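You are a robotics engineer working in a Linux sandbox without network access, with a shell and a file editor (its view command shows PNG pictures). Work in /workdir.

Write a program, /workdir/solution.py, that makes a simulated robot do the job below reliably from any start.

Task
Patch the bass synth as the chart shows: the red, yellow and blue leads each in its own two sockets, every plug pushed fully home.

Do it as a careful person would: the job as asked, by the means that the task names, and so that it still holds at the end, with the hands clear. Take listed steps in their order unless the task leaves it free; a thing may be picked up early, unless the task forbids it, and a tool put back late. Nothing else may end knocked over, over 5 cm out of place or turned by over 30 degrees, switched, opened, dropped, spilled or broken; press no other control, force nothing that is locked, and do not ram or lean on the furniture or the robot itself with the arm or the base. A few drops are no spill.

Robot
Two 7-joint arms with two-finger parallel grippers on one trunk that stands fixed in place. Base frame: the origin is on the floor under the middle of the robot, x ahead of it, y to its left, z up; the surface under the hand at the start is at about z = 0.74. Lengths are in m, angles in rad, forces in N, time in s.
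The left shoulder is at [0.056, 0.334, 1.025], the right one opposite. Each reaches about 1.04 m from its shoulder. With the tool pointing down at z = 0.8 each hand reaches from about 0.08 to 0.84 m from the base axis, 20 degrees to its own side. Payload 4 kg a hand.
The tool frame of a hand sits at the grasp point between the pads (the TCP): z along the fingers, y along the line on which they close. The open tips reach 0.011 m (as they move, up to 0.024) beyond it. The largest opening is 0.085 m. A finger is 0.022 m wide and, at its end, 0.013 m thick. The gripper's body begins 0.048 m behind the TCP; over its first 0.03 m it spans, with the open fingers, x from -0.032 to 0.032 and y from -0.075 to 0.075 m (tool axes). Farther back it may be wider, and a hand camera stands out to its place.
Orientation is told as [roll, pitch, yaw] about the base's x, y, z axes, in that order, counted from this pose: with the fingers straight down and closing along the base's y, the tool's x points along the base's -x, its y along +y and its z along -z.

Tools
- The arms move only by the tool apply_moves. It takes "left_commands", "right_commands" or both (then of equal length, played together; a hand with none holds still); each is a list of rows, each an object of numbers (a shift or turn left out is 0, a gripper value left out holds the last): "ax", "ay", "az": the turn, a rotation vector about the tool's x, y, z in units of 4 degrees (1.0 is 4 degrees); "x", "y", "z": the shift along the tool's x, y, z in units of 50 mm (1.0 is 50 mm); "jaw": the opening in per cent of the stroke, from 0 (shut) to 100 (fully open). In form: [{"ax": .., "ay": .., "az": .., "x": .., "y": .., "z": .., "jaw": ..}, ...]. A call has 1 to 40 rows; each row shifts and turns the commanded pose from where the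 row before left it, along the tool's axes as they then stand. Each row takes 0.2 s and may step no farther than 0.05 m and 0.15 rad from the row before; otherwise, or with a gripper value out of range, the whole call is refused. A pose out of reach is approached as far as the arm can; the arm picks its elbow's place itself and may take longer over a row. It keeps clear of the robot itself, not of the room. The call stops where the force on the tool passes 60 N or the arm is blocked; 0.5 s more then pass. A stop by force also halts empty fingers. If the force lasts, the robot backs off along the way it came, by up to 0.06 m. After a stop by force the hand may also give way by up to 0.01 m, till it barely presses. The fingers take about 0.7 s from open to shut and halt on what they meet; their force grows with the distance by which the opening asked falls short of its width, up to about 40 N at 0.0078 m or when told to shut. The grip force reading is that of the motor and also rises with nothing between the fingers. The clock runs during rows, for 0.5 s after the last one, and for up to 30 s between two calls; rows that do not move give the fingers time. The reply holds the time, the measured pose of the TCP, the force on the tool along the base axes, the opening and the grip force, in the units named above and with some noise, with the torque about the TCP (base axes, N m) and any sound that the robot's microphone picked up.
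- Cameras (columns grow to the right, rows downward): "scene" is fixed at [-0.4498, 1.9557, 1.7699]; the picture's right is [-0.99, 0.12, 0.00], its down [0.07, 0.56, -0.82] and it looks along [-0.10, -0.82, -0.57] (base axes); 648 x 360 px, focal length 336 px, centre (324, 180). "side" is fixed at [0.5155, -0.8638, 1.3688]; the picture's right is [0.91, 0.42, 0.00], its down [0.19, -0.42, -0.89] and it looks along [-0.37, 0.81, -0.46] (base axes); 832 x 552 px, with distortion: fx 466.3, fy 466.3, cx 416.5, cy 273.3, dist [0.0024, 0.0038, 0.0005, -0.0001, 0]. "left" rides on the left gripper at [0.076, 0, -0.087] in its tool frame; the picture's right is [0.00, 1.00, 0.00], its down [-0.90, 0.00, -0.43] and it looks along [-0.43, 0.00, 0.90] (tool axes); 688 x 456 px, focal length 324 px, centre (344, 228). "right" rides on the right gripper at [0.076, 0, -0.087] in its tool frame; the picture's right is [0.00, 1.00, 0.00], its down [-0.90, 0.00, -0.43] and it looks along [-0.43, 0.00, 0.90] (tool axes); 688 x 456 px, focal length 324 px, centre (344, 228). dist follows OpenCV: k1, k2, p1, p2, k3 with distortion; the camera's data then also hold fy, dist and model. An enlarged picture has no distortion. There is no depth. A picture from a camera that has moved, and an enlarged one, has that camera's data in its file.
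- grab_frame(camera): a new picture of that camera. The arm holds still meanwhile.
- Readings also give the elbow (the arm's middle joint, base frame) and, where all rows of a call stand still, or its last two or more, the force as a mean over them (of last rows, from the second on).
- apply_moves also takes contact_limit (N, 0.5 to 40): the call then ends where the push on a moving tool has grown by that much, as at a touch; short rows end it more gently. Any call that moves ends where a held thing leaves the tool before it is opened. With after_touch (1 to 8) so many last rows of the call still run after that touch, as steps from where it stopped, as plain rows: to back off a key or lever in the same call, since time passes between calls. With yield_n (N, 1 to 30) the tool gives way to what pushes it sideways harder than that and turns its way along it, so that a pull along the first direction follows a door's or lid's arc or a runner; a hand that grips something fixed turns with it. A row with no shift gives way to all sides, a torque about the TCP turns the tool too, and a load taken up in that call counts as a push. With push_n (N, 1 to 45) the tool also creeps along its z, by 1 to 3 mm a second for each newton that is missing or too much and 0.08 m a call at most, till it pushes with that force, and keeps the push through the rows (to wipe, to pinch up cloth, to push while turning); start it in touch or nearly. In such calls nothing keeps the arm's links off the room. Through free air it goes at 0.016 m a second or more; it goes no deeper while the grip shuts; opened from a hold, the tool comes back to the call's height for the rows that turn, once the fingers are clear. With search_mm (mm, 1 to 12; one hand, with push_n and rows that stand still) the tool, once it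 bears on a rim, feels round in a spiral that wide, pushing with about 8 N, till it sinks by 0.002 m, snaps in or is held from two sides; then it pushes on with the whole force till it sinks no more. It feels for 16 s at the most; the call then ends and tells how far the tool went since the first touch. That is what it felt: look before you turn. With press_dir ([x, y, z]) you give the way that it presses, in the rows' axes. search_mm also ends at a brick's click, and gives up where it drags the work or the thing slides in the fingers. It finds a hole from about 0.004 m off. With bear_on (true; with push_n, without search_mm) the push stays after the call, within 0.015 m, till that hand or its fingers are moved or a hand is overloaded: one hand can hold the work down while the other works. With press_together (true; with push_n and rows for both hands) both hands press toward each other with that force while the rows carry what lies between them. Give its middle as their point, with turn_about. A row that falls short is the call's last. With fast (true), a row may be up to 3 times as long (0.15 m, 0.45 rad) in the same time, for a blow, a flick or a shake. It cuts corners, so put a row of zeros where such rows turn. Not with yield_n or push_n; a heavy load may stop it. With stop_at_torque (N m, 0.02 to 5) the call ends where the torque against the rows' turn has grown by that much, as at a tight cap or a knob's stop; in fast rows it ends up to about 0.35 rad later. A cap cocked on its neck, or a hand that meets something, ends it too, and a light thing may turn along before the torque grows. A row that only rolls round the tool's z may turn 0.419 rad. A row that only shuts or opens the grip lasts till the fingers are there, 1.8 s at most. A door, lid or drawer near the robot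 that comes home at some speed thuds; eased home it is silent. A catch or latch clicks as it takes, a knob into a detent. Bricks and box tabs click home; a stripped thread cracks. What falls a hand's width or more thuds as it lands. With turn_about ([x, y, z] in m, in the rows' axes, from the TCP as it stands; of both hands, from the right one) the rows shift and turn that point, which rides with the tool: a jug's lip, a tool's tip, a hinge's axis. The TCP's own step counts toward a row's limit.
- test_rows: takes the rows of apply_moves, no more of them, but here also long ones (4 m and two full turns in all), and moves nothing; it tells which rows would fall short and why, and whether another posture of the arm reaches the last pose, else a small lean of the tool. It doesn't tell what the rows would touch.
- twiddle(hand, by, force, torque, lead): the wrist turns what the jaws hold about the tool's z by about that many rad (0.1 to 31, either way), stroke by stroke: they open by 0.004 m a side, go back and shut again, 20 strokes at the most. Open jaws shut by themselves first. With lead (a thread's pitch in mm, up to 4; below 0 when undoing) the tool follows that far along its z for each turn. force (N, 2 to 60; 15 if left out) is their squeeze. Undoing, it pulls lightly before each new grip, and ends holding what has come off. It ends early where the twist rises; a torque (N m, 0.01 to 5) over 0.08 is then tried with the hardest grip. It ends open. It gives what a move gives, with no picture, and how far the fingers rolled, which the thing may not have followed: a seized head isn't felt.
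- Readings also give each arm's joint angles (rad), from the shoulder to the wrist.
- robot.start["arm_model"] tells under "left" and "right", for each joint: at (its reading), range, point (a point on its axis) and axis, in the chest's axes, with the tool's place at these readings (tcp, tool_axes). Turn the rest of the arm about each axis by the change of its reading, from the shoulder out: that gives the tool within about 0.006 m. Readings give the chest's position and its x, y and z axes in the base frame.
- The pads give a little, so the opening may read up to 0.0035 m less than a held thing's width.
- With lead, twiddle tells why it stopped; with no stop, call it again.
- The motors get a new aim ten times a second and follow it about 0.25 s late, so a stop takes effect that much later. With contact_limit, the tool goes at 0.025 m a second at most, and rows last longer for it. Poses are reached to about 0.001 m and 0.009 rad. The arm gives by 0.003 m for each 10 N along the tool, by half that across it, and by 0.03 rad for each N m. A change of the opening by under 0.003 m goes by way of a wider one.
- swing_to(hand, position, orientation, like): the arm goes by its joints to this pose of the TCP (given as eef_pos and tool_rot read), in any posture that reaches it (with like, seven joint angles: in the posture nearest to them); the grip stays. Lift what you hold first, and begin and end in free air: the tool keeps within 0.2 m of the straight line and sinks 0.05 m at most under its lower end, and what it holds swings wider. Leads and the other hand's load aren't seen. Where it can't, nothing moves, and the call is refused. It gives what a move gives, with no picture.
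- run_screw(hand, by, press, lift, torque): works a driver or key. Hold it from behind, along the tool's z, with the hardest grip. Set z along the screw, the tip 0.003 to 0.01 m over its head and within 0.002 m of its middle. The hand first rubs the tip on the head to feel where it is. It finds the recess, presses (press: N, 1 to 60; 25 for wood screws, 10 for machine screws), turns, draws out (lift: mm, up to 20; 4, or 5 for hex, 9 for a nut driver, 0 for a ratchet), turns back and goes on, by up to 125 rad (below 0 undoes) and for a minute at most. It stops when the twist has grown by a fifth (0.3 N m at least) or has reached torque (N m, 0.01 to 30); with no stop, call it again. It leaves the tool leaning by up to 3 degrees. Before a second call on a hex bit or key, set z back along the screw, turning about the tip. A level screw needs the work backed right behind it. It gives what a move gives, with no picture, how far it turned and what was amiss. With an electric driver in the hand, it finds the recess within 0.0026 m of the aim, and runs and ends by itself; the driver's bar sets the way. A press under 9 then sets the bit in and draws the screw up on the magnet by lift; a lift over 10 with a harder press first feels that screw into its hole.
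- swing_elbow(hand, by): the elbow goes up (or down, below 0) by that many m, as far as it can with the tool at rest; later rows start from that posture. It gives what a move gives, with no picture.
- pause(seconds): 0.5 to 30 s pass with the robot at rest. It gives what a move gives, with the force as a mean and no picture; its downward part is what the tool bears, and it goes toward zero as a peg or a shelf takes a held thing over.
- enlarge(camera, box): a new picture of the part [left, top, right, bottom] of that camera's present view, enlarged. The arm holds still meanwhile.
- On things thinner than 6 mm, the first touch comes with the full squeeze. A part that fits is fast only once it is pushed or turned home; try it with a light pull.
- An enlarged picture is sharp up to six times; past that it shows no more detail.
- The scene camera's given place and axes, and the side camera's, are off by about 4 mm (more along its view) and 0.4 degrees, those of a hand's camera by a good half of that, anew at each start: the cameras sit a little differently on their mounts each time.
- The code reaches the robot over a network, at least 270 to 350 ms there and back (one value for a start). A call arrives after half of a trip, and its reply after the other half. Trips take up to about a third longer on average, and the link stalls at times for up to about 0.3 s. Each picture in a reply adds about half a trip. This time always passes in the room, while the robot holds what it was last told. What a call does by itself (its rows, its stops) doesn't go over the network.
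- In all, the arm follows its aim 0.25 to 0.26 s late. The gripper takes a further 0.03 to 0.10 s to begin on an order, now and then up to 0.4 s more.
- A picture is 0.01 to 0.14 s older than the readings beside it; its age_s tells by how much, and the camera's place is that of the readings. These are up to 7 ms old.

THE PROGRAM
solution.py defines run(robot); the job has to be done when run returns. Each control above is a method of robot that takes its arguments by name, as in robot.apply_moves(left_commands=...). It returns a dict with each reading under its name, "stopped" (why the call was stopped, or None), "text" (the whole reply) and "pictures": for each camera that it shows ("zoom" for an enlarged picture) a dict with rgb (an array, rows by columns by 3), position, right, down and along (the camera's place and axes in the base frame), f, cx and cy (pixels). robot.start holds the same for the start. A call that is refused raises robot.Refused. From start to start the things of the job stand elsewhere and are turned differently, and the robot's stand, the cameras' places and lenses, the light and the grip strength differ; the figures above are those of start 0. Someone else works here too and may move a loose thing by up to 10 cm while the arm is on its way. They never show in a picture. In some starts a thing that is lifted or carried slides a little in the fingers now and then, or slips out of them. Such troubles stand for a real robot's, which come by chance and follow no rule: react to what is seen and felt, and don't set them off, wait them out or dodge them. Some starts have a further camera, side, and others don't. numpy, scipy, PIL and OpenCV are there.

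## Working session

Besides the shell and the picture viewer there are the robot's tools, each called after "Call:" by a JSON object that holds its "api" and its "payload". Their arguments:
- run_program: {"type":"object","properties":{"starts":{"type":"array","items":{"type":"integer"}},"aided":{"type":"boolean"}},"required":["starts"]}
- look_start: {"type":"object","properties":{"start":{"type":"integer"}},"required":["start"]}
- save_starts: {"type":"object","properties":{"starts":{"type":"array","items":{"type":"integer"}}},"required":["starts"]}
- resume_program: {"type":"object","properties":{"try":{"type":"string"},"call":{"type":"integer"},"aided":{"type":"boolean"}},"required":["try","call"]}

Start 0 reads:
time: 0.0
left_eef_pos: [0.446, 0.3108, 1.0574]
left_tool_rot: [0.0, -0.002, 0.002]
left_ft_force: [-0.5, -0.1, -0.1]
left_wrist_torque: [0.03, -0.03, -0.01]
left_opening: 0.0852
left_grasp_force: 0.1
left_joint angles: [-0.85, 0.576, -1.48, 1.58, 0.574, 1.513, 2.491]
left_elbow: [0.1971, 0.5043, 1.3841]
right_eef_pos: [0.5354, -0.0926, 1.005]
right_tool_rot: [0.0, 0.0, 0.0]
right_ft_force: [0.2, 0.4, -0.3]
right_wrist_torque: [0.02, -0.02, 0.0]
right_opening: 0.0851
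right_grasp_force: 0.1
right_joint angles: [0.188, 0.616, -0.513, 1.21, 0.293, 1.388, 2.468]
right_elbow: [0.2967, -0.2924, 1.3694]
chest position: [-0.0001, -0.0002, 1.0249]
chest axes: [[1.0, 0.0004, 0.0], [-0.0004, 1.0, 0.0], [0.0, 0.0, 1.0]]
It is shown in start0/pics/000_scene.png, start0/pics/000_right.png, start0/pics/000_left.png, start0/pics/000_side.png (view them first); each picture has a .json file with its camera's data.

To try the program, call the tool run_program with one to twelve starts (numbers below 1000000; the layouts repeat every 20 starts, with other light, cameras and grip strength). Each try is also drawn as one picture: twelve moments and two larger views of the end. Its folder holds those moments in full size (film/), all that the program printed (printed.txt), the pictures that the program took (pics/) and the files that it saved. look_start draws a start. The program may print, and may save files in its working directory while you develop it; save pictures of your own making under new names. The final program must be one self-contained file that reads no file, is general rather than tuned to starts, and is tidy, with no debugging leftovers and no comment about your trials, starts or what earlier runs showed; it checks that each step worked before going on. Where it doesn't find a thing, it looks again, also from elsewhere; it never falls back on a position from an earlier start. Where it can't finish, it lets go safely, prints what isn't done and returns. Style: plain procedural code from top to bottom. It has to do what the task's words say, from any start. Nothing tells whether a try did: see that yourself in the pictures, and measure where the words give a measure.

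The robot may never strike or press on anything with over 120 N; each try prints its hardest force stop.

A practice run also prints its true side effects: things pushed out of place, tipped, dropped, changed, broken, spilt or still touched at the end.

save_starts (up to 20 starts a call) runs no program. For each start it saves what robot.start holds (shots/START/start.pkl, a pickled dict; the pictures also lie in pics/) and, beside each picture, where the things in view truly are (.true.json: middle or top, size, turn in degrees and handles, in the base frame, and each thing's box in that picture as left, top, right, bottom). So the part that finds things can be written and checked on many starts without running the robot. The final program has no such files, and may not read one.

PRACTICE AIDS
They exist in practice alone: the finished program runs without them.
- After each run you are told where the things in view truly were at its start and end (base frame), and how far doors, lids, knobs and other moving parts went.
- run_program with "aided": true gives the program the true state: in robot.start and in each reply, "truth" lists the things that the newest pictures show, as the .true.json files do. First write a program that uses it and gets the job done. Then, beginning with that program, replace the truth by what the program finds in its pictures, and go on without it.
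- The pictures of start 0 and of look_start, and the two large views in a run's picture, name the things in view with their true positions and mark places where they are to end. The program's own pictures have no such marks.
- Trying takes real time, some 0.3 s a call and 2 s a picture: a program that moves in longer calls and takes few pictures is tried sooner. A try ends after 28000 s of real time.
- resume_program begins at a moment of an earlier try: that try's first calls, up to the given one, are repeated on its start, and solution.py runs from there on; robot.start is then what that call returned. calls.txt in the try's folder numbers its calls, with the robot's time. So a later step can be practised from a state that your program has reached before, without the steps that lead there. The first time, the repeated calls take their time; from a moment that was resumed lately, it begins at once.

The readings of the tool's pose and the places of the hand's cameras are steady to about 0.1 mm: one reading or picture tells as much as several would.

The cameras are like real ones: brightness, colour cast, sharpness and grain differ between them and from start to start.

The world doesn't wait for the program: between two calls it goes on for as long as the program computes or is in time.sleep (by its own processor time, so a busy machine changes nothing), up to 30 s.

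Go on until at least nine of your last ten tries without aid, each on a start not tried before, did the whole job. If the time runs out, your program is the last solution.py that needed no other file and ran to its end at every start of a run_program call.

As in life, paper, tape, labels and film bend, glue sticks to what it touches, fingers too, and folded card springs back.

```bash
cd /workdir; ls -laR . | head -50; cat start0/pics/*.json; nproc; free -g; python3 -c "import cv2, scipy, numpy; print(cv2.__version__, scipy.__version__, numpy.__version__)"
```

```text
.:
total 16
drwxr-xr-x  4 agent agent 4096 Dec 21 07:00 .
drwxr-xr-x 22 root  root  4096 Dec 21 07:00 ..
drwxr-xr-x  2 agent agent 4096 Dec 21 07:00 pics
drwxr-xr-x  3 agent agent 4096 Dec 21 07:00 start0

./pics:
total 8
drwxr-xr-x 2 agent agent 4096 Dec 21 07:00 .
drwxr-xr-x 4 agent agent 4096 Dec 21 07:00 ..

./start0:
total 12
drwxr-xr-x 3 agent agent 4096 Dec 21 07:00 .
drwxr-xr-x 4 agent agent 4096 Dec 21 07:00 ..
drwxr-xr-x 2 agent agent 4096 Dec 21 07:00 pics

./start0/pics:
total 1904
drwxr-xr-x 2 agent agent   4096 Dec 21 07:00 .
drwxr-xr-x 3 agent agent   4096 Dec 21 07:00 ..
-rw-r--r-- 1 agent agent    194 Jan  1  1970 000_left.json
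-rw-r--r-- 1 agent agent 403810 Jan  1  1970 000_left.png
-rw-r--r-- 1 agent agent    195 Jan  1  1970 000_right.json
-rw-r--r-- 1 agent agent 432954 Jan  1  1970 000_right.png
-rw-r--r-- 1 agent agent    198 Jan  1  1970 000_scene.json
-rw-r--r-- 1 agent agent 398580 Jan  1  1970 000_scene.png
-rw-r--r-- 1 agent agent    276 Jan  1  1970 000_side.json
-rw-r--r-- 1 agent agent 682441 Jan  1  1970 000_side.png
{"position": [0.3705, 0.3111, 1.1449], "right": [-0.0016, 1.0, -0.0005], "down": [0.9018, 0.0017, 0.432], "along": [0.432, 0.0002, -0.9018], "f": 324.4, "cx": 344.0, "cy": 228.0, "age_s": 0.021}{"position": [0.4596, -0.0937, 1.0923], "right": [-0.0005, 1.0, -0.0001], "down": [0.9023, 0.0005, 0.431], "along": [0.431, 0.0002, -0.9023], "f": 324.4, "cx": 344.0, "cy": 228.0, "age_s": 0.039}{"position": [-0.4498, 1.9557, 1.7699], "right": [-0.993, 0.1181, 0.0], "down": [0.0671, 0.5639, -0.8231], "along": [-0.0972, -0.8173, -0.5679], "f": 336.1, "cx": 324.0, "cy": 180.0, "age_s": 0.073}{"position": [0.5155, -0.8638, 1.3688], "right": [0.9084, 0.4181, 0.0], "down": [0.1929, -0.4192, -0.8872], "along": [-0.3709, 0.8059, -0.4615], "f": 466.3, "cx": 416.5, "cy": 273.3, "fy": 466.3, "dist": [0.0024, 0.0038, 0.0005, -0.0001, 0], "model": "radial", "age_s": 0.103}2
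               total        used        free      shared  buff/cache   available
Mem:               3           0           3           0           0           3
Swap:              0           0           0
4.12.0 1.16.1 2.3.5
```

View /workdir/start0/pics/000_scene.png

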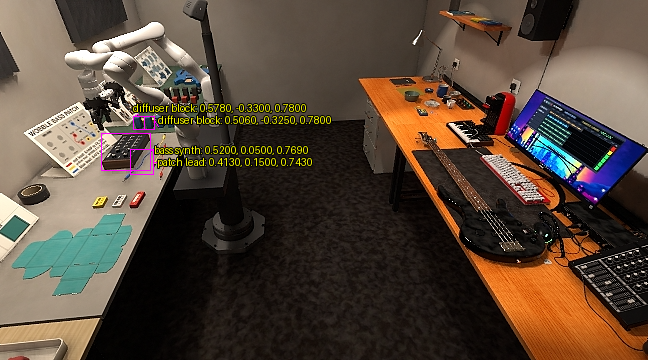

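View /workdir/start0/pics/000_right.png

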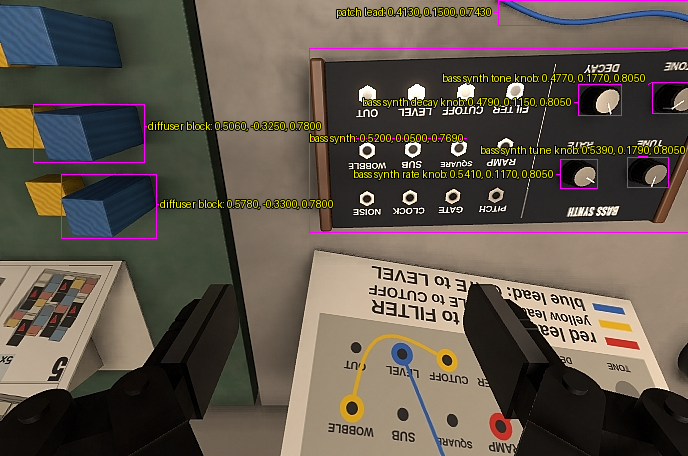

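View /workdir/start0/pics/000_left.png

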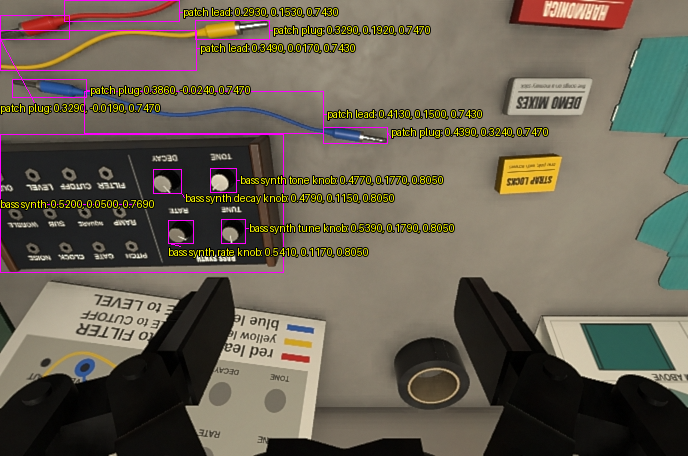

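View /workdir/start0/pics/000_side.png

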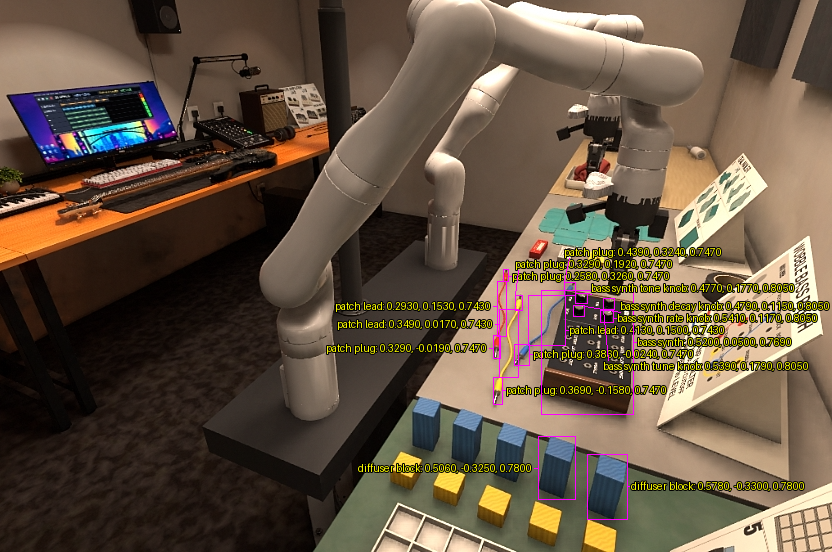

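Call:
{"api": "save_starts", "payload": {"starts": [0,1,2,3,4,5,6,7,8,9,10,11,12,13,14,15,16,17,18,19]}}

```text
shots/0: start.pkl, pics/000_scene.true.json, pics/000_right.true.json, pics/000_left.true.json, pics/000_side.true.json
shots/1: start.pkl, pics/000_scene.true.json, pics/000_right.true.json, pics/000_left.true.json, pics/000_side.true.json
shots/2: start.pkl, pics/000_scene.true.json, pics/000_right.true.json, pics/000_left.true.json, pics/000_side.true.json
shots/3: start.pkl, pics/000_scene.true.json, pics/000_right.true.json, pics/000_left.true.json, pics/000_side.true.json
shots/4: start.pkl, pics/000_scene.true.json, pics/000_right.true.json, pics/000_left.true.json, pics/000_side.true.json
shots/5: start.pkl, pics/000_scene.true.json, pics/000_right.true.json, pics/000_left.true.json, pics/000_side.true.json
shots/6: start.pkl, pics/000_scene.true.json, pics/000_right.true.json, pics/000_left.true.json, pics/000_side.true.json
shots/7: start.pkl, pics/000_scene.true.json, pics/000_right.true.json, pics/000_left.true.json, pics/000_side.true.json
shots/8: start.pkl, pics/000_scene.true.json, pics/000_right.true.json, pics/000_left.true.json, pics/000_side.true.json
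shots/9: start.pkl, pics/000_scene.true.json, pics/000_right.true.json, pics/000_left.true.json, pics/000_side.true.json
shots/10: start.pkl, pics/000_scene.true.json, pics/000_right.true.json, pics/000_left.true.json, pics/000_side.true.json
shots/11: start.pkl, pics/000_scene.true.json, pics/000_right.true.json, pics/000_left.true.json, pics/000_side.true.json
shots/12: start.pkl, pics/000_scene.true.json, pics/000_right.true.json, pics/000_left.true.json, pics/000_side.true.json
shots/13: start.pkl, pics/000_scene.true.json, pics/000_right.true.json, pics/000_left.true.json, pics/000_side.true.json
shots/14: start.pkl, pics/000_scene.true.json, pics/000_right.true.json, pics/000_left.true.json, pics/000_side.true.json
shots/15: start.pkl, pics/000_scene.true.json, pics/000_right.true.json, pics/000_left.true.json, pics/000_side.true.json
shots/16: start.pkl, pics/000_scene.true.json, pics/000_right.true.json, pics/000_left.true.json, pics/000_side.true.json
shots/17: start.pkl, pics/000_scene.true.json, pics/000_right.true.json, pics/000_left.true.json, pics/000_side.true.json
shots/18: start.pkl, pics/000_scene.true.json, pics/000_right.true.json, pics/000_left.true.json, pics/000_side.true.json
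shots/19: start.pkl, pics/000_scene.true.json, pics/000_right.true.json, pics/000_left.true.json, pics/000_side.true.json
```

```bash
cd /workdir; ls shots/1 shots/1/pics; cat shots/0/pics/000_left.true.json; echo; cat shots/0/pics/000_side.true.json; python3 -c "
import pickle
s=pickle.load(open('shots/0/start.pkl','rb'))
for k,v in s.items():
    if k=='pictures':
        for c,p in v.items(): print(c,{a:(b if a!='rgb' else b.shape) for a,b in p.items()})
    else: print(k,repr(v))
"
```

```text
shots/1:
pics
start.pkl

shots/1/pics:
000_left.json
000_left.png
000_left.true.json
000_right.json
000_right.png
000_right.true.json
000_scene.json
000_scene.png
000_scene.true.json
000_side.json
000_side.png
000_side.true.json
{"time_s": 0.0, "things": [{"name": "patch lead", "centre": [0.293, 0.153, 0.743], "corners": [[0.266, 0.29, 0.747], [0.321, 0.017, 0.747], [0.321, 0.017, 0.747], [0.266, 0.29, 0.747]], "top_z": 0.747, "box": [64, 0, 179, 21]}, {"name": "patch plug", "centre": [0.258, 0.326, 0.747], "size": [0.013, 0.013, 0.078], "yaw": 11.0, "tilt": 90, "foot_top_z": [0.74, 0.753]}, {"name": "patch plug", "centre": [0.329, -0.019, 0.747], "size": [0.013, 0.013, 0.078], "yaw": 11.0, "tilt": 90, "foot_top_z": [0.74, 0.753], "box": [0, 15, 69, 39]}, {"name": "patch lead", "centre": [0.349, 0.017, 0.743], "corners": [[0.333, 0.155, 0.747], [0.365, -0.121, 0.747], [0.365, -0.121, 0.747], [0.333, 0.155, 0.747]], "top_z": 0.747, "box": [0, 30, 196, 70]}, {"name": "patch plug", "centre": [0.329, 0.192, 0.747], "size": [0.013, 0.013, 0.078], "yaw": 7.0, "tilt": 90, "foot_top_z": [0.74, 0.753], "box": [195, 20, 269, 39]}, {"name": "patch plug", "centre": [0.369, -0.158, 0.747], "size": [0.013, 0.013, 0.078], "yaw": 7.0, "tilt": 90, "foot_top_z": [0.74, 0.753]}, {"name": "patch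 lead", "centre": [0.413, 0.15, 0.743], "corners": [[0.392, 0.013, 0.747], [0.392, 0.013, 0.747], [0.434, 0.287, 0.747], [0.434, 0.287, 0.747]], "top_z": 0.747, "box": [84, 91, 323, 133]}, {"name": "patch plug", "centre": [0.439, 0.324, 0.747], "size": [0.013, 0.013, 0.078], "yaw": -9.0, "tilt": 90, "foot_top_z": [0.74, 0.753], "box": [323, 127, 387, 143]}, {"name": "patch plug", "centre": [0.386, -0.024, 0.747], "size": [0.013, 0.013, 0.078], "yaw": -9.0, "tilt": 90, "foot_top_z": [0.74, 0.753], "box": [12, 79, 86, 97]}, {"name": "bass synth", "centre": [0.52, 0.05, 0.769], "size": [0.344, 0.156, 0.058], "yaw": -88.0, "tilt": 0, "foot_top_z": [0.74, 0.798], "box": [0, 134, 283, 272]}, {"name": "bass synth tone knob", "centre": [0.477, 0.177, 0.805], "handles": [[0.477, 0.177, 0.807]], "moves": "turns", "axis": [0.0, 0.0, -1.0], "pivot": [0.477, 0.177, 0.796], "now": 200.0, "shut_open": [0.0, 300.0], "box": [210, 168, 236, 192]}, {"name": "bass synth rate knob", "centre": [0.541, 0.117, 0.805], "handles": [[0.541, 0.117, 0.807]], "moves": "turns", "axis": [0.0, 0.0, -1.0], "pivot": [0.541, 0.117, 0.796], "now": 90.0, "shut_open": [0.0, 300.0], "box": [168, 220, 193, 243]}, {"name": "bass synth decay knob", "centre": [0.479, 0.115, 0.805], "handles": [[0.479, 0.115, 0.807]], "moves": "turns", "axis": [0.0, 0.0, -1.0], "pivot": [0.479, 0.115, 0.796], "now": 120.0, "shut_open": [0.0, 300.0], "box": [153, 169, 181, 193]}, {"name": "bass synth tune knob", "centre": [0.539, 0.179, 0.805], "handles": [[0.539, 0.179, 0.807]], "moves": "turns", "axis": [0.0, 0.0, -1.0], "pivot": [0.539, 0.179, 0.796], "now": 150.0, "shut_open": [0.0, 300.0], "box": [221, 219, 245, 243]}, {"name": "diffuser block", "centre": [0.506, -0.325, 0.78], "size": [0.038, 0.038, 0.08], "yaw": -93.0, "tilt":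 0, "foot_top_z": [0.74, 0.82]}, {"name": "diffuser block", "centre": [0.578, -0.33, 0.78], "size": [0.038, 0.038, 0.08], "yaw": -94.0, "tilt": 0, "foot_top_z": [0.74, 0.82]}]}
{"time_s": 0.0, "things": [{"name": "patch lead", "centre": [0.293, 0.153, 0.743], "corners": [[0.266, 0.29, 0.747], [0.321, 0.017, 0.747], [0.321, 0.017, 0.747], [0.266, 0.29, 0.747]], "top_z": 0.747, "box": [497, 281, 506, 336]}, {"name": "patch plug", "centre": [0.258, 0.326, 0.747], "size": [0.013, 0.013, 0.078], "yaw": 11.0, "tilt": 90, "foot_top_z": [0.74, 0.753], "box": [503, 269, 508, 281]}, {"name": "patch plug", "centre": [0.329, -0.019, 0.747], "size": [0.013, 0.013, 0.078], "yaw": 11.0, "tilt": 90, "foot_top_z": [0.74, 0.753], "box": [493, 335, 500, 358]}, {"name": "patch lead", "centre": [0.349, 0.017, 0.743], "corners": [[0.333, 0.155, 0.747], [0.365, -0.121, 0.747], [0.365, -0.121, 0.747], [0.333, 0.155, 0.747]], "top_z": 0.747, "box": [499, 309, 518, 377]}, {"name": "patch plug", "centre": [0.329, 0.192, 0.747], "size": [0.013, 0.013, 0.078], "yaw": 7.0, "tilt": 90, "foot_top_z": [0.74, 0.753], "box": [515, 295, 522, 310]}, {"name": "patch plug", "centre": [0.369, -0.158, 0.747], "size": [0.013, 0.013, 0.078], "yaw": 7.0, "tilt": 90, "foot_top_z": [0.74, 0.753], "box": [493, 377, 502, 404]}, {"name": "patch lead", "centre": [0.413, 0.15, 0.743], "corners": [[0.392, 0.013, 0.747], [0.392, 0.013, 0.747], [0.434, 0.287, 0.747], [0.434, 0.287, 0.747]], "top_z": 0.747, "box": [528, 295, 565, 345]}, {"name": "patch plug", "centre": [0.439, 0.324, 0.747], "size": [0.013, 0.013, 0.078], "yaw": -9.0, "tilt": 90, "foot_top_z": [0.74, 0.753], "box": [564, 282, 575, 295]}, {"name": "patch plug", "centre": [0.386, -0.024, 0.747], "size": [0.013, 0.013, 0.078], "yaw": -9.0, "tilt": 90, "foot_top_z":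 [0.74, 0.753], "box": [514, 344, 529, 365]}, {"name": "bass synth", "centre": [0.52, 0.05, 0.769], "size": [0.344, 0.156, 0.058], "yaw": -88.0, "tilt": 0, "foot_top_z": [0.74, 0.798], "box": [541, 290, 633, 414]}, {"name": "bass synth tone knob", "centre": [0.477, 0.177, 0.805], "handles": [[0.477, 0.177, 0.807]], "moves": "turns", "axis": [0.0, 0.0, -1.0], "pivot": [0.477, 0.177, 0.796], "now": 200.0, "shut_open": [0.0, 300.0], "box": [575, 293, 587, 303]}, {"name": "bass synth rate knob", "centre": [0.541, 0.117, 0.805], "handles": [[0.541, 0.117, 0.807]], "moves": "turns", "axis": [0.0, 0.0, -1.0], "pivot": [0.541, 0.117, 0.796], "now": 90.0, "shut_open": [0.0, 300.0], "box": [600, 310, 613, 322]}, {"name": "bass synth decay knob", "centre": [0.479, 0.115, 0.805], "handles": [[0.479, 0.115, 0.807]], "moves": "turns", "axis": [0.0, 0.0, -1.0], "pivot": [0.479, 0.115, 0.796], "now": 120.0, "shut_open": [0.0, 300.0], "box": [573, 305, 584, 316]}, {"name": "bass synth tune knob", "centre": [0.539, 0.179, 0.805], "handles": [[0.539, 0.179, 0.807]], "moves": "turns", "axis": [0.0, 0.0, -1.0], "pivot": [0.539, 0.179, 0.796], "now": 150.0, "shut_open": [0.0, 300.0], "box": [603, 298, 614, 309]}, {"name": "diffuser block", "centre": [0.506, -0.325, 0.78], "size": [0.038, 0.038, 0.08], "yaw": -93.0, "tilt": 0, "foot_top_z": [0.74, 0.82], "box": [538, 436, 575, 499]}, {"name": "diffuser block", "centre": [0.578, -0.33, 0.78], "size": [0.038, 0.038, 0.08], "yaw": -94.0, "tilt": 0, "foot_top_z": [0.74, 0.82], "box": [587, 454, 627, 519]}]}stopped None
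text 'time: 0.0\nleft_eef_pos: [0.446, 0.3108, 1.0574]\nleft_tool_rot: [0.0, -0.002, 0.002]\nleft_ft_force: [-0.5, -0.1, -0.1]\nleft_wrist_torque: [0.03, -0.03, -0.01]\nleft_opening: 0.0852\nleft_grasp_force: 0.1\nleft_joint angles: [-0.85, 0.576, -1.48, 1.58, 0.574, 1.513, 2.491]\nleft_elbow: [0.1971, 0.5043, 1.3841]\nright_eef_pos: [0.5354, -0.0926, 1.005]\nright_tool_rot: [0.0, 0.0, 0.0]\nright_ft_force: [0.2, 0.4, -0.3]\nright_wrist_torque: [0.02, -0.02, 0.0]\nright_opening: 0.0851\nright_grasp_force: 0.1\nright_joint angles: [0.188, 0.616, -0.513, 1.21, 0.293, 1.388, 2.468]\nright_elbow: [0.2967, -0.2924, 1.3694]\nchest position: [-0.0001, -0.0002, 1.0249]\nchest axes: [[1.0, 0.0004, 0.0], [-0.0004, 1.0, 0.0], [0.0, 0.0, 1.0]]'
time 0.0
left_eef_pos [0.446, 0.3108, 1.0574]
left_tool_rot [0.0, -0.002, 0.002]
left_ft_force [-0.5, -0.1, -0.1]
left_wrist_torque [0.03, -0.03, -0.01]
left_opening 0.0852
left_grasp_force 0.1
left_joint angles [-0.85, 0.576, -1.48, 1.58, 0.574, 1.513, 2.491]
left_elbow [0.1971, 0.5043, 1.3841]
right_eef_pos [0.5354, -0.0926, 1.005]
right_tool_rot [0.0, 0.0, 0.0]
right_ft_force [0.2, 0.4, -0.3]
right_wrist_torque [0.02, -0.02, 0.0]
right_opening 0.0851
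right_grasp_force 0.1
right_joint angles [0.188, 0.616, -0.513, 1.21, 0.293, 1.388, 2.468]
right_elbow [0.2967, -0.2924, 1.3694]
chest position [-0.0001, -0.0002, 1.0249]
chest axes [[1.0, 0.0004, 0.0], [-0.0004, 1.0, 0.0], [0.0, 0.0, 1.0]]
scene {'position': array([-0.4498,  1.9557,  1.7699]), 'right': array([-0.993 ,  0.1181,  0.    ]), 'down': array([ 0.0671,  0.5639, -0.8231]), 'along': array([-0.0972, -0.8173, -0.5679]), 'f': 336.1, 'cx': 324.0, 'cy': 180.0, 'age_s': 0.073, 'rgb': (360, 648, 3)}
right {'position': array([ 0.4596, -0.0937,  1.0923]), 'right': array([-5.e-04,  1.e+00, -1.e-04]), 'down': array([9.023e-01, 5.000e-04, 4.310e-01]), 'along': array([ 4.310e-01,  2.000e-04, -9.023e-01]), 'f': 324.4, 'cx': 344.0, 'cy': 228.0, 'age_s': 0.039, 'rgb': (456, 688, 3)}
left {'position': array([0.3705, 0.3111, 1.1449]), 'right': array([-1.6e-03,  1.0e+00, -5.0e-04]), 'down': array([0.9018, 0.0017, 0.432 ]), 'along': array([ 4.320e-01,  2.000e-04, -9.018e-01]), 'f': 324.4, 'cx': 344.0, 'cy': 228.0, 'age_s': 0.021, 'rgb': (456, 688, 3)}
side {'position': array([ 0.5155, -0.8638,  1.3688]), 'right': array([0.9084, 0.4181, 0.    ]), 'down': array([ 0.1929, -0.4192, -0.8872]), 'along': array([-0.3709,  0.8059, -0.4615]), 'f': 466.3, 'cx': 416.5, 'cy': 273.3, 'fy': 466.3, 'dist': array([ 0.0024,  0.0038,  0.0005, -0.0001,  0.    ]), 'model': 'radial', 'age_s': 0.103, 'rgb': (552, 832, 3)}
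arm_model {'left': {'at': [-0.85015, 0.57526, -1.48091, 1.57935, 0.57404, 1.51337, 2.49076], 'range': [[-3.05433, 3.05433], [-2.19911, 2.19911], [-3.05433, 3.05433], [0.03491, 2.53073], [-3.05433, 3.05433], [-2.04204, 2.04204], [-3.05433, 3.05433]], 'point': [[0.06, 0.33, -0.1284], [0.056, 0.3335, 0.0], [0.1267, 0.4238, 0.1765], [0.1991, 0.5054, 0.3565], [0.3618, 0.3751, 0.3483], [0.4459, 0.311, 0.3423], [0.446, 0.3108, 0.1749]], 'axis': [[0.0, 0.0, -1.0], [-0.7514, 0.6598, 0.0], [0.359, 0.4088, 0.8391], [0.4839, 0.6872, -0.5419], [0.795, -0.604, -0.056], [0.605, 0.7963, 0.0004], [0.0013, -0.0005, -1.0]], 'slides': [False, False, False, False, False, False, False], 'tcp': [0.4462, 0.3107, 0.0328], 'tool_axes': [[-1.0, -0.0011, -0.0013], [-0.0011, 1.0, -0.0005], [0.0013, -0.0005, -1.0]]}, 'right': {'at': [0.1885, 0.61628, -0.51243, 1.20899, 0.29252, 1.38736, 2.46824], 'range': [[-3.05433, 3.05433], [-2.19911, 2.19911], [-3.05433, 3.05433], [0.03491, 2.53073], [-3.05433, 3.05433], [-2.04204, 2.04204], [-3.05433, 3.05433]], 'point': [[0.06, -0.33, -0.1284], [0.061, -0.3353, 0.0], [0.1817, -0.3188, 0.1717], [0.2976, -0.291, 0.3452], [0.4542, -0.1582, 0.309], [0.5355, -0.0931, 0.2897], [0.5354, -0.0929, 0.1222]], 'axis': [[0.0, 0.0, 1.0], [-0.1873, 0.9823, 0.0], [-0.5678, -0.1083, -0.816], [-0.5563, 0.7811, 0.2834], [-0.7685, -0.6134, 0.1823], [-0.6239, 0.7815, -0.0001], [-0.0002, -0.0001, 1.0]], 'slides': [False, False, False, False, False, False, False], 'tcp': [0.5354, -0.0929, -0.0198], 'tool_axes': [[-1.0, -0.0003, -0.0002], [-0.0003, 1.0, 0.0001], [0.0002, 0.0001, -1.0]]}}
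```

```bash
cd /workdir; cat > summ.py <<'E'
import pickle,json,glob,numpy as np
for i in range(20):
    s=pickle.load(open(f'shots/{i}/start.pkl','rb'))
    th={}
    for f in glob.glob(f'shots/{i}/pics/*.true.json'):
        for t in json.load(open(f))['things']:
            th[(t['name'],tuple(t['centre']))]=t
    print(i,list(s['pictures']),s['left_eef_pos'],s['left_tool_rot'],s['right_eef_pos'],s['right_tool_rot'],s['chest position'],s['chest axes'][0], s['pictures']['left']['f'], s['pictures']['right']['f'], s['pictures']['left']['rgb'].shape, s['pictures']['left'].get('dist'))
    for k,t in th.items():
        if 'knob' in k[0] or k[0]=='patch lead': continue
        print('    ',t['name'],t['centre'],t.get('size'),t.get('yaw'),t.get('tilt'))
E
python3 summ.py
python3 -c "
from PIL import Image
for cam in ['left','right']:
  for part in range(2):
    W=Image.new('RGB',(688*3,456*4))
    for j in range(10):
        i=part*10+j
        W.paste(Image.open(f'shots/{i}/pics/000_{cam}.png').rotate(180),((j%3)*688,(j//3)*456))
    W.save(f'pics/all_{cam}{part}.png')
"
```

```text
0 ['scene', 'right', 'left', 'side'] [0.446, 0.3108, 1.0574] [0.0, -0.002, 0.002] [0.5354, -0.0926, 1.005] [0.0, 0.0, 0.0] [-0.0001, -0.0002, 1.0249] [1.0, 0.0004, 0.0] 324.4 324.4 (456, 688, 3) None
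     patch plug [0.258, 0.326, 0.747] [0.013, 0.013, 0.078] 11.0 90
     patch plug [0.329, -0.019, 0.747] [0.013, 0.013, 0.078] 11.0 90
     patch plug [0.329, 0.192, 0.747] [0.013, 0.013, 0.078] 7.0 90
     patch plug [0.369, -0.158, 0.747] [0.013, 0.013, 0.078] 7.0 90
     patch plug [0.439, 0.324, 0.747] [0.013, 0.013, 0.078] -9.0 90
     patch plug [0.386, -0.024, 0.747] [0.013, 0.013, 0.078] -9.0 90
     bass synth [0.52, 0.05, 0.769] [0.344, 0.156, 0.058] -88.0 0
     diffuser block [0.506, -0.325, 0.78] [0.038, 0.038, 0.08] -93.0 0
     diffuser block [0.578, -0.33, 0.78] [0.038, 0.038, 0.08] -94.0 0
1 ['scene', 'right', 'left', 'side'] [0.4425, 0.1248, 1.105] [0.0, 0.0, 0.0] [0.4747, -0.2651, 1.0037] [0.0, 0.0, 0.0] [0.0, -0.0, 1.0249] [1.0, 0.0004, 0.0] 324.4 324.4 (456, 688, 3) None
     patch plug [0.289, -0.206, 0.747] [0.013, 0.013, 0.078] 3.0 90
     patch plug [0.332, 0.177, 0.747] [0.013, 0.013, 0.078] -1.0 90
     patch plug [0.329, -0.175, 0.747] [0.013, 0.013, 0.078] -1.0 90
     patch plug [0.418, 0.145, 0.747] [0.013, 0.013, 0.078] -3.0 90
     patch plug [0.402, -0.207, 0.747] [0.013, 0.013, 0.078] -3.0 90
     diffuser block [0.506, -0.375, 0.78] [0.038, 0.038, 0.08] -93.0 0
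     diffuser block [0.434, -0.377, 0.78] [0.038, 0.038, 0.08] -92.0 0
     diffuser block [0.578, -0.38, 0.78] [0.038, 0.038, 0.08] -94.0 0
     diffuser block [0.362, -0.376, 0.78] [0.038, 0.038, 0.08] -92.0 0
     diffuser block [0.29, -0.377, 0.78] [0.038, 0.038, 0.08] -86.0 0
     diffuser block [0.506, -0.457, 0.755] [0.038, 0.038, 0.03] -91.0 0
2 ['scene', 'right', 'left', 'side'] [0.4501, 0.0949, 1.1072] [0.0, -0.002, 0.002] [0.4062, -0.2153, 1.1024] [0.0, -0.002, 0.0] [-0.0, -0.0001, 1.0249] [1.0, 0.0004, 0.0] 324.4 324.4 (456, 688, 3) None
     patch plug [0.311, 0.151, 0.747] [0.013, 0.013, 0.078] -3.0 90
     patch plug [0.29, -0.2, 0.747] [0.013, 0.013, 0.078] -3.0 90
     patch plug [0.352, 0.087, 0.747] [0.013, 0.013, 0.078] -2.0 90
     patch plug [0.342, -0.265, 0.747] [0.013, 0.013, 0.078] -2.0 90
     patch plug [0.424, 0.139, 0.747] [0.013, 0.013, 0.078] 2.0 90
     patch plug [0.435, -0.213, 0.747] [0.013, 0.013, 0.078] 2.0 90
     bass synth [0.556, -0.03, 0.769] [0.344, 0.156, 0.058] -96.0 0
     diffuser block [0.434, -0.427, 0.78] [0.038, 0.038, 0.08] -92.0 0
     diffuser block [0.362, -0.426, 0.78] [0.038, 0.038, 0.08] -92.0 0
3 ['scene', 'right', 'left', 'side'] [0.4287, 0.1668, 1.0568] [0.0, 0.0, 0.0] [0.4763, -0.262, 1.0333] [0.0, 0.0, 0.0] [-0.0001, -0.0001, 1.0246] [1.0, 0.0004, 0.0] 324.4 324.4 (456, 688, 3) None
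     patch plug [0.362, 0.237, 0.747] [0.013, 0.013, 0.078] -179.0 90
     patch plug [0.374, -0.115, 0.747] [0.013, 0.013, 0.078] 3.0 90
     patch plug [0.416, 0.125, 0.747] [0.013, 0.013, 0.078] -4.0 90
     patch plug [0.366, -0.224, 0.747] [0.013, 0.013, 0.078] 169.0 90
     patch plug [0.478, 0.219, 0.747] [0.013, 0.013, 0.078] -6.0 90
     patch plug [0.442, -0.132, 0.747] [0.013, 0.013, 0.078] -6.0 90
     diffuser block [0.484, -0.427, 0.78] [0.038, 0.038, 0.08] -92.0 0
     diffuser block [0.412, -0.426, 0.78] [0.038, 0.038, 0.08] -92.0 0
     diffuser block [0.556, -0.425, 0.78] [0.038, 0.038, 0.08] -93.0 0
4 ['scene', 'right', 'left', 'side'] [0.419, 0.189, 1.0839] [0.0, 0.0, 0.0] [0.418, -0.1917, 1.1099] [0.001, -0.002, 0.0] [-0.0001, 0.0001, 1.0248] [1.0, 0.0, 0.0] 324.4 324.4 (456, 688, 3) None
     patch plug [0.394, 0.316, 0.747] [0.013, 0.013, 0.078] -10.0 90
     patch plug [0.333, -0.031, 0.747] [0.013, 0.013, 0.078] -10.0 90
     patch plug [0.382, 0.141, 0.747] [0.013, 0.013, 0.078] -4.0 90
     patch plug [0.359, -0.21, 0.747] [0.013, 0.013, 0.078] -4.0 90
     patch plug [0.447, 0.184, 0.747] [0.013, 0.013, 0.078] -2.0 90
     patch plug [0.437, -0.168, 0.747] [0.013, 0.013, 0.078] -2.0 90
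     diffuser block [0.412, -0.376, 0.78] [0.038, 0.038, 0.08] -92.0 0
     diffuser block [0.484, -0.377, 0.78] [0.038, 0.038, 0.08] -92.0 0
     diffuser block [0.34, -0.377, 0.78] [0.038, 0.038, 0.08] -86.0 0
5 ['scene', 'right', 'left', 'side'] [0.4351, 0.1488, 1.0906] [0.0, 0.0, 0.0] [0.4864, -0.2429, 1.0279] [0.0, -0.002, 0.0] [-0.0001, -0.0002, 1.0248] [1.0, 0.0004, 0.0] 324.4 324.4 (456, 688, 3) None
     patch plug [0.358, 0.105, 0.747] [0.013, 0.013, 0.078] 1.0 90
     patch plug [0.363, -0.247, 0.747] [0.013, 0.013, 0.078] 1.0 90
     patch plug [0.496, 0.231, 0.747] [0.013, 0.013, 0.078] 2.0 90
     patch plug [0.51, -0.121, 0.747] [0.013, 0.013, 0.078] 2.0 90
     patch plug [0.446, 0.191, 0.747] [0.013, 0.013, 0.078] 1.0 90
     patch plug [0.451, -0.161, 0.747] [0.013, 0.013, 0.078] 1.0 90
     diffuser block [0.484, -0.427, 0.78] [0.038, 0.038, 0.08] -92.0 0
     diffuser block [0.556, -0.425, 0.78] [0.038, 0.038, 0.08] -93.0 0
     diffuser block [0.412, -0.426, 0.78] [0.038, 0.038, 0.08] -92.0 0
     diffuser block [0.628, -0.43, 0.78] [0.038, 0.038, 0.08] -94.0 0
     diffuser block [0.34, -0.427, 0.78] [0.038, 0.038, 0.08] -86.0 0
6 ['scene', 'right', 'left', 'side'] [0.5102, 0.1873, 1.001] [0.0, 0.0, 0.0] [0.4715, -0.2704, 1.0465] [0.0, 0.0, 0.0] [0.0001, -0.0, 1.0247] [1.0, 0.0004, 0.0] 324.4 324.4 (456, 688, 3) None
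     patch plug [0.344, 0.141, 0.747] [0.013, 0.013, 0.078] -3.0 90
     patch plug [0.323, -0.21, 0.747] [0.013, 0.013, 0.078] -3.0 90
     patch plug [0.413, 0.113, 0.747] [0.013, 0.013, 0.078] -3.0 90
     patch plug [0.397, -0.238, 0.747] [0.013, 0.013, 0.078] -3.0 90
     patch plug [0.475, 0.177, 0.747] [0.013, 0.013, 0.078] 0.0 90
     patch plug [0.477, -0.174, 0.747] [0.013, 0.013, 0.078] 0.0 90
     diffuser block [0.484, -0.427, 0.78] [0.038, 0.038, 0.08] -92.0 0
     diffuser block [0.412, -0.426, 0.78] [0.038, 0.038, 0.08] -92.0 0
     bass synth [0.593, -0.014, 0.769] [0.344, 0.156, 0.058] -88.0 0
7 ['scene', 'right', 'left', 'side'] [0.4224, 0.1815, 1.0962] [0.0, 0.0, 0.0] [0.5017, -0.2091, 1.0375] [0.0, 0.0, 0.0] [-0.0001, 0.0001, 1.0248] [1.0, 0.0004, 0.0] 324.4 324.4 (456, 688, 3) None
     patch plug [0.375, 0.18, 0.747] [0.013, 0.013, 0.078] -172.0 90
     patch plug [0.422, -0.169, 0.747] [0.013, 0.013, 0.078] 8.0 90
     patch plug [0.444, 0.269, 0.746] [0.013, 0.013, 0.078] 169.0 90
     patch plug [0.38, -0.076, 0.747] [0.013, 0.013, 0.078] -8.0 89
     patch plug [0.482, 0.241, 0.747] [0.013, 0.013, 0.078] 2.0 90
     patch plug [0.494, -0.111, 0.747] [0.013, 0.013, 0.078] 2.0 90
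     diffuser block [0.534, -0.327, 0.78] [0.038, 0.038, 0.08] -92.0 0
     diffuser block [0.462, -0.326, 0.78] [0.038, 0.038, 0.08] -92.0 0
     diffuser block [0.606, -0.325, 0.78] [0.038, 0.038, 0.08] -93.0 0
     diffuser block [0.39, -0.327, 0.78] [0.038, 0.038, 0.08] -86.0 0
     diffuser block [0.678, -0.33, 0.78] [0.038, 0.038, 0.08] -94.0 0
     diffuser block [0.462, -0.405, 0.755] [0.038, 0.038, 0.03] -90.0 0
     diffuser block [0.534, -0.41, 0.755] [0.038, 0.038, 0.03] -93.0 0
8 ['scene', 'right', 'left', 'side'] [0.4278, 0.1681, 1.0794] [0.0, 0.0, 0.0] [0.4814, -0.2523, 1.0605] [0.0, 0.0, 0.0] [0.0, -0.0, 1.0248] [1.0, 0.0004, 0.0] 324.4 324.4 (456, 688, 3) None
     patch plug [0.282, 0.196, 0.747] [0.013, 0.013, 0.078] 4.0 90
     patch plug [0.306, -0.155, 0.747] [0.013, 0.013, 0.078] 4.0 90
     patch plug [0.353, 0.14, 0.747] [0.013, 0.013, 0.078] 2.0 90
     patch plug [0.365, -0.211, 0.747] [0.013, 0.013, 0.078] 2.0 90
     patch plug [0.426, 0.197, 0.747] [0.013, 0.013, 0.078] 0.0 90
     patch plug [0.427, -0.155, 0.747] [0.013, 0.013, 0.078] 0.0 90
     diffuser block [0.506, -0.375, 0.78] [0.038, 0.038, 0.08] -93.0 0
     diffuser block [0.434, -0.377, 0.78] [0.038, 0.038, 0.08] -92.0 0
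     diffuser block [0.578, -0.38, 0.78] [0.038, 0.038, 0.08] -94.0 0
9 ['scene', 'right', 'left', 'side'] [0.4185, 0.1903, 1.0699] [0.0, 0.0, 0.0] [0.4985, -0.2165, 1.0118] [0.0, 0.0, 0.0] [0.0001, -0.0001, 1.0248] [1.0, 0.0004, 0.0] 324.4 324.4 (456, 688, 3) None
     patch plug [0.384, 0.215, 0.747] [0.013, 0.013, 0.078] -4.0 90
     patch plug [0.357, -0.136, 0.747] [0.013, 0.013, 0.078] -4.0 90
     patch plug [0.418, 0.112, 0.747] [0.013, 0.013, 0.078] -7.0 90
     patch plug [0.378, -0.238, 0.747] [0.013, 0.013, 0.078] -7.0 90
     patch plug [0.532, 0.25, 0.747] [0.013, 0.013, 0.078] -13.0 90
     patch plug [0.453, -0.093, 0.747] [0.013, 0.013, 0.078] -13.0 90
     diffuser block [0.484, -0.427, 0.78] [0.038, 0.038, 0.08] -92.0 0
     diffuser block [0.556, -0.425, 0.78] [0.038, 0.038, 0.08] -93.0 0
     diffuser block [0.412, -0.426, 0.78] [0.038, 0.038, 0.08] -92.0 0
     bass synth [0.609, -0.006, 0.769] [0.344, 0.156, 0.058] -101.0 0
     diffuser block [0.628, -0.43, 0.78] [0.038, 0.038, 0.08] -94.0 0
10 ['scene', 'right', 'left', 'side'] [0.4285, 0.1671, 1.0887] [0.0, 0.0, 0.0] [0.4381, -0.139, 1.0711] [0.0, 0.0, 0.0] [0.0001, 0.0, 1.0247] [1.0, 0.0, 0.0] 324.4 324.4 (456, 688, 3) None
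     patch plug [0.417, 0.263, 0.747] [0.013, 0.013, 0.078] -9.0 90
     patch plug [0.359, -0.084, 0.747] [0.013, 0.013, 0.078] -9.0 90
     patch plug [0.462, 0.166, 0.747] [0.013, 0.013, 0.078] -4.0 90
     patch plug [0.44, -0.185, 0.747] [0.013, 0.013, 0.078] -4.0 90
     patch plug [0.5, 0.179, 0.747] [0.013, 0.013, 0.078] -4.0 90
     patch plug [0.474, -0.172, 0.747] [0.013, 0.013, 0.078] -4.0 90
     diffuser block [0.462, -0.376, 0.78] [0.038, 0.038, 0.08] -92.0 0
     diffuser block [0.39, -0.377, 0.78] [0.038, 0.038, 0.08] -86.0 0
     diffuser block [0.534, -0.377, 0.78] [0.038, 0.038, 0.08] -92.0 0
11 ['scene', 'right', 'left', 'side'] [0.5058, 0.198, 1.0034] [0.0, 0.0, 0.002] [0.4816, -0.2518, 1.0771] [0.0, -0.002, 0.0] [0.0001, 0.0002, 1.0248] [1.0, 0.0004, 0.0] 324.4 324.4 (456, 688, 3) None
     patch plug [0.322, 0.226, 0.747] [0.013, 0.013, 0.078] -7.0 90
     patch plug [0.282, -0.124, 0.747] [0.013, 0.013, 0.078] -7.0 90
     patch plug [0.358, 0.137, 0.747] [0.013, 0.013, 0.078] 2.0 90
     patch plug [0.371, -0.215, 0.747] [0.013, 0.013, 0.078] 2.0 90
     patch plug [0.401, 0.15, 0.747] [0.013, 0.013, 0.078] 6.0 90
     patch plug [0.438, -0.2, 0.747] [0.013, 0.013, 0.078] 6.0 90
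     bass synth [0.566, -0.016, 0.769] [0.344, 0.156, 0.058] -97.0 0
     diffuser block [0.506, -0.375, 0.78] [0.038, 0.038, 0.08] -93.0 0
     diffuser block [0.434, -0.377, 0.78] [0.038, 0.038, 0.08] -92.0 0
12 ['scene', 'right', 'left', 'side'] [0.4703, 0.272, 1.0129] [0.0, 0.0, 0.0] [0.4236, -0.1787, 1.0971] [0.002, -0.002, 0.0] [-0.0, -0.0, 1.0248] [1.0, 0.0004, 0.0] 324.4 324.4 (456, 688, 3) None
     patch plug [0.259, 0.238, 0.747] [0.013, 0.013, 0.078] 1.0 90
     patch plug [0.264, -0.114, 0.747] [0.013, 0.013, 0.078] 1.0 90
     patch plug [0.369, 0.306, 0.747] [0.013, 0.013, 0.078] 0.0 90
     patch plug [0.37, -0.046, 0.747] [0.013, 0.013, 0.078] 0.0 90
     patch plug [0.406, 0.184, 0.747] [0.013, 0.013, 0.078] -2.0 90
     patch plug [0.393, -0.168, 0.747] [0.013, 0.013, 0.078] -2.0 90
     diffuser block [0.434, -0.327, 0.78] [0.038, 0.038, 0.08] -92.0 0
     diffuser block [0.362, -0.326, 0.78] [0.038, 0.038, 0.08] -92.0 0
     bass synth [0.531, 0.018, 0.769] [0.344, 0.156, 0.058] -93.0 0
13 ['scene', 'right', 'left', 'side'] [0.5101, 0.1872, 1.0097] [0.0, 0.0, 0.0] [0.4237, -0.1786, 1.0969] [0.002, -0.002, 0.0] [-0.0, 0.0001, 1.0248] [1.0, 0.0, 0.0] 324.4 324.4 (456, 688, 3) None
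     patch plug [0.285, 0.191, 0.747] [0.013, 0.013, 0.078] -3.0 90
     patch plug [0.268, -0.161, 0.747] [0.013, 0.013, 0.078] -3.0 90
     patch plug [0.348, 0.197, 0.747] [0.013, 0.013, 0.078] 1.0 90
     patch plug [0.355, -0.155, 0.747] [0.013, 0.013, 0.078] 1.0 90
     patch plug [0.415, 0.264, 0.747] [0.013, 0.013, 0.078] -1.0 90
     patch plug [0.41, -0.088, 0.747] [0.013, 0.013, 0.078] -1.0 90
     bass synth [0.562, -0.054, 0.769] [0.344, 0.156, 0.058] -95.0 0
     strap lock box [0.485, 0.44, 0.749] [0.068, 0.044, 0.018] -86.0 0
     demo tin [0.395, 0.44, 0.748] [0.088, 0.04, 0.017] -90.0 0
14 ['scene', 'right', 'left', 'side'] [0.4274, 0.1697, 1.0685] [0.0, 0.0, 0.0] [0.4083, -0.2116, 1.0842] [0.0, 0.0, 0.0] [-0.0001, 0.0, 1.0248] [1.0, 0.0004, 0.0] 324.4 324.4 (456, 688, 3) None
     patch plug [0.374, 0.259, 0.747] [0.013, 0.013, 0.078] -4.0 90
     patch plug [0.341, -0.091, 0.747] [0.013, 0.013, 0.078] 24.0 88
     patch plug [0.38, 0.16, 0.747] [0.013, 0.013, 0.078] -1.0 89
     patch plug [0.338, -0.189, 0.747] [0.013, 0.013, 0.078] 172.0 90
     patch plug [0.491, 0.138, 0.747] [0.013, 0.013, 0.078] -10.0 90
     patch plug [0.43, -0.209, 0.747] [0.013, 0.013, 0.078] -10.0 90
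     diffuser block [0.412, -0.376, 0.78] [0.038, 0.038, 0.08] -92.0 0
     diffuser block [0.34, -0.377, 0.78] [0.038, 0.038, 0.08] -86.0 0
     diffuser block [0.484, -0.377, 0.78] [0.038, 0.038, 0.08] -92.0 0
15 ['scene', 'right', 'left', 'side'] [0.5173, 0.1664, 1.0224] [0.0, 0.0, 0.0] [0.4163, -0.1958, 1.073] [0.002, -0.002, 0.0] [0.0, -0.0001, 1.0248] [1.0, 0.0004, 0.0] 324.4 324.4 (456, 688, 3) None
     patch plug [0.277, 0.153, 0.747] [0.013, 0.013, 0.078] 0.0 90
     patch plug [0.279, -0.199, 0.747] [0.013, 0.013, 0.078] 0.0 90
     patch plug [0.336, 0.135, 0.747] [0.013, 0.013, 0.078] -3.0 90
     patch plug [0.321, -0.216, 0.747] [0.013, 0.013, 0.078] -3.0 90
     patch plug [0.382, 0.145, 0.747] [0.013, 0.013, 0.078] -2.0 90
     patch plug [0.369, -0.207, 0.747] [0.013, 0.013, 0.078] -2.0 90
     bass synth [0.525, -0.04, 0.769] [0.344, 0.156, 0.058] -96.0 0
     diffuser block [0.434, -0.377, 0.78] [0.038, 0.038, 0.08] -92.0 0
     diffuser block [0.362, -0.376, 0.78] [0.038, 0.038, 0.08] -92.0 0
16 ['scene', 'right', 'left', 'side'] [0.4838, 0.2475, 1.0614] [0.0, 0.0, 0.0] [0.4429, -0.124, 1.0896] [0.0, 0.0, 0.0] [-0.0001, -0.0, 1.025] [1.0, 0.0, 0.0] 324.4 324.4 (456, 688, 3) None
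     patch plug [0.329, 0.21, 0.747] [0.013, 0.013, 0.078] 4.0 90
     patch plug [0.356, -0.141, 0.747] [0.013, 0.013, 0.078] 4.0 90
     patch plug [0.413, 0.183, 0.747] [0.013, 0.013, 0.078] 1.0 90
     patch plug [0.419, -0.169, 0.747] [0.013, 0.013, 0.078] 1.0 90
     patch plug [0.485, 0.288, 0.747] [0.013, 0.013, 0.078] 1.0 90
     patch plug [0.491, -0.064, 0.747] [0.013, 0.013, 0.078] 1.0 90
     bass synth [0.61, 0.083, 0.769] [0.344, 0.156, 0.058] -85.0 0
     diffuser block [0.412, -0.326, 0.78] [0.038, 0.038, 0.08] -92.0 0
     diffuser block [0.484, -0.327, 0.78] [0.038, 0.038, 0.08] -92.0 0
17 ['scene', 'right', 'left', 'side'] [0.3759, 0.0171, 1.0042] [0.0, 0.0, 0.0] [0.5, -0.3746, 1.0269] [0.0, -0.002, 0.002] [-0.0001, 0.0, 1.0248] [1.0, 0.0004, 0.0] 324.4 324.4 (456, 688, 3) None
     patch plug [0.319, 0.077, 0.747] [0.013, 0.013, 0.078] -10.0 90
     patch plug [0.26, -0.27, 0.747] [0.013, 0.013, 0.078] -10.0 90
     patch plug [0.364, 0.087, 0.747] [0.013, 0.013, 0.078] -4.0 90
     patch plug [0.339, -0.265, 0.747] [0.013, 0.013, 0.078] -4.0 90
     patch plug [0.41, 0.096, 0.747] [0.013, 0.013, 0.078] -3.0 90
     patch plug [0.392, -0.256, 0.747] [0.013, 0.013, 0.078] -3.0 90
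     diffuser block [0.506, -0.475, 0.78] [0.038, 0.038, 0.08] -93.0 0
     diffuser block [0.434, -0.477, 0.78] [0.038, 0.038, 0.08] -92.0 0
     diffuser block [0.578, -0.48, 0.78] [0.038, 0.038, 0.08] -94.0 0
18 ['scene', 'right', 'left', 'side'] [0.4247, 0.176, 1.09] [0.0, 0.0, 0.0] [0.4353, -0.1476, 1.0856] [0.0, 0.0, 0.0] [0.0001, 0.0, 1.0248] [1.0, 0.0, 0.0] 324.4 324.4 (456, 688, 3) None
     patch plug [0.353, 0.253, 0.747] [0.013, 0.013, 0.078] -7.0 90
     patch plug [0.31, -0.096, 0.747] [0.013, 0.013, 0.078] -7.0 90
     patch plug [0.416, 0.202, 0.747] [0.013, 0.013, 0.078] -4.0 90
     patch plug [0.392, -0.15, 0.747] [0.013, 0.013, 0.078] -4.0 90
     patch plug [0.46, 0.194, 0.747] [0.013, 0.013, 0.078] -5.0 90
     patch plug [0.432, -0.157, 0.747] [0.013, 0.013, 0.078] -5.0 90
     diffuser block [0.412, -0.326, 0.78] [0.038, 0.038, 0.08] -92.0 0
     diffuser block [0.484, -0.327, 0.78] [0.038, 0.038, 0.08] -92.0 0
     diffuser block [0.34, -0.327, 0.78] [0.038, 0.038, 0.08] -86.0 0
19 ['scene', 'right', 'left', 'side'] [0.4103, 0.2078, 1.0982] [0.0, 0.0, 0.0] [0.5114, -0.1838, 1.0075] [0.0, 0.0, 0.0] [0.0, -0.0001, 1.0245] [1.0, 0.0004, 0.0] 324.4 324.4 (456, 688, 3) None
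     patch plug [0.464, 0.258, 0.747] [0.013, 0.013, 0.078] 169.0 90
     patch plug [0.349, -0.075, 0.747] [0.013, 0.013, 0.078] -24.0 90
     patch plug [0.365, 0.212, 0.746] [0.013, 0.013, 0.078] 14.0 90
     patch plug [0.432, -0.132, 0.746] [0.013, 0.013, 0.078] -175.0 90
     patch plug [0.598, 0.262, 0.747] [0.013, 0.013, 0.078] 162.0 90
     patch plug [0.488, -0.073, 0.747] [0.013, 0.013, 0.078] -18.0 90
     bass synth [0.609, -0.077, 0.769] [0.344, 0.156, 0.058] -90.0 0
     diffuser block [0.484, -0.427, 0.78] [0.038, 0.038, 0.08] -92.0 0
     diffuser block [0.556, -0.425, 0.78] [0.038, 0.038, 0.08] -93.0 0
```

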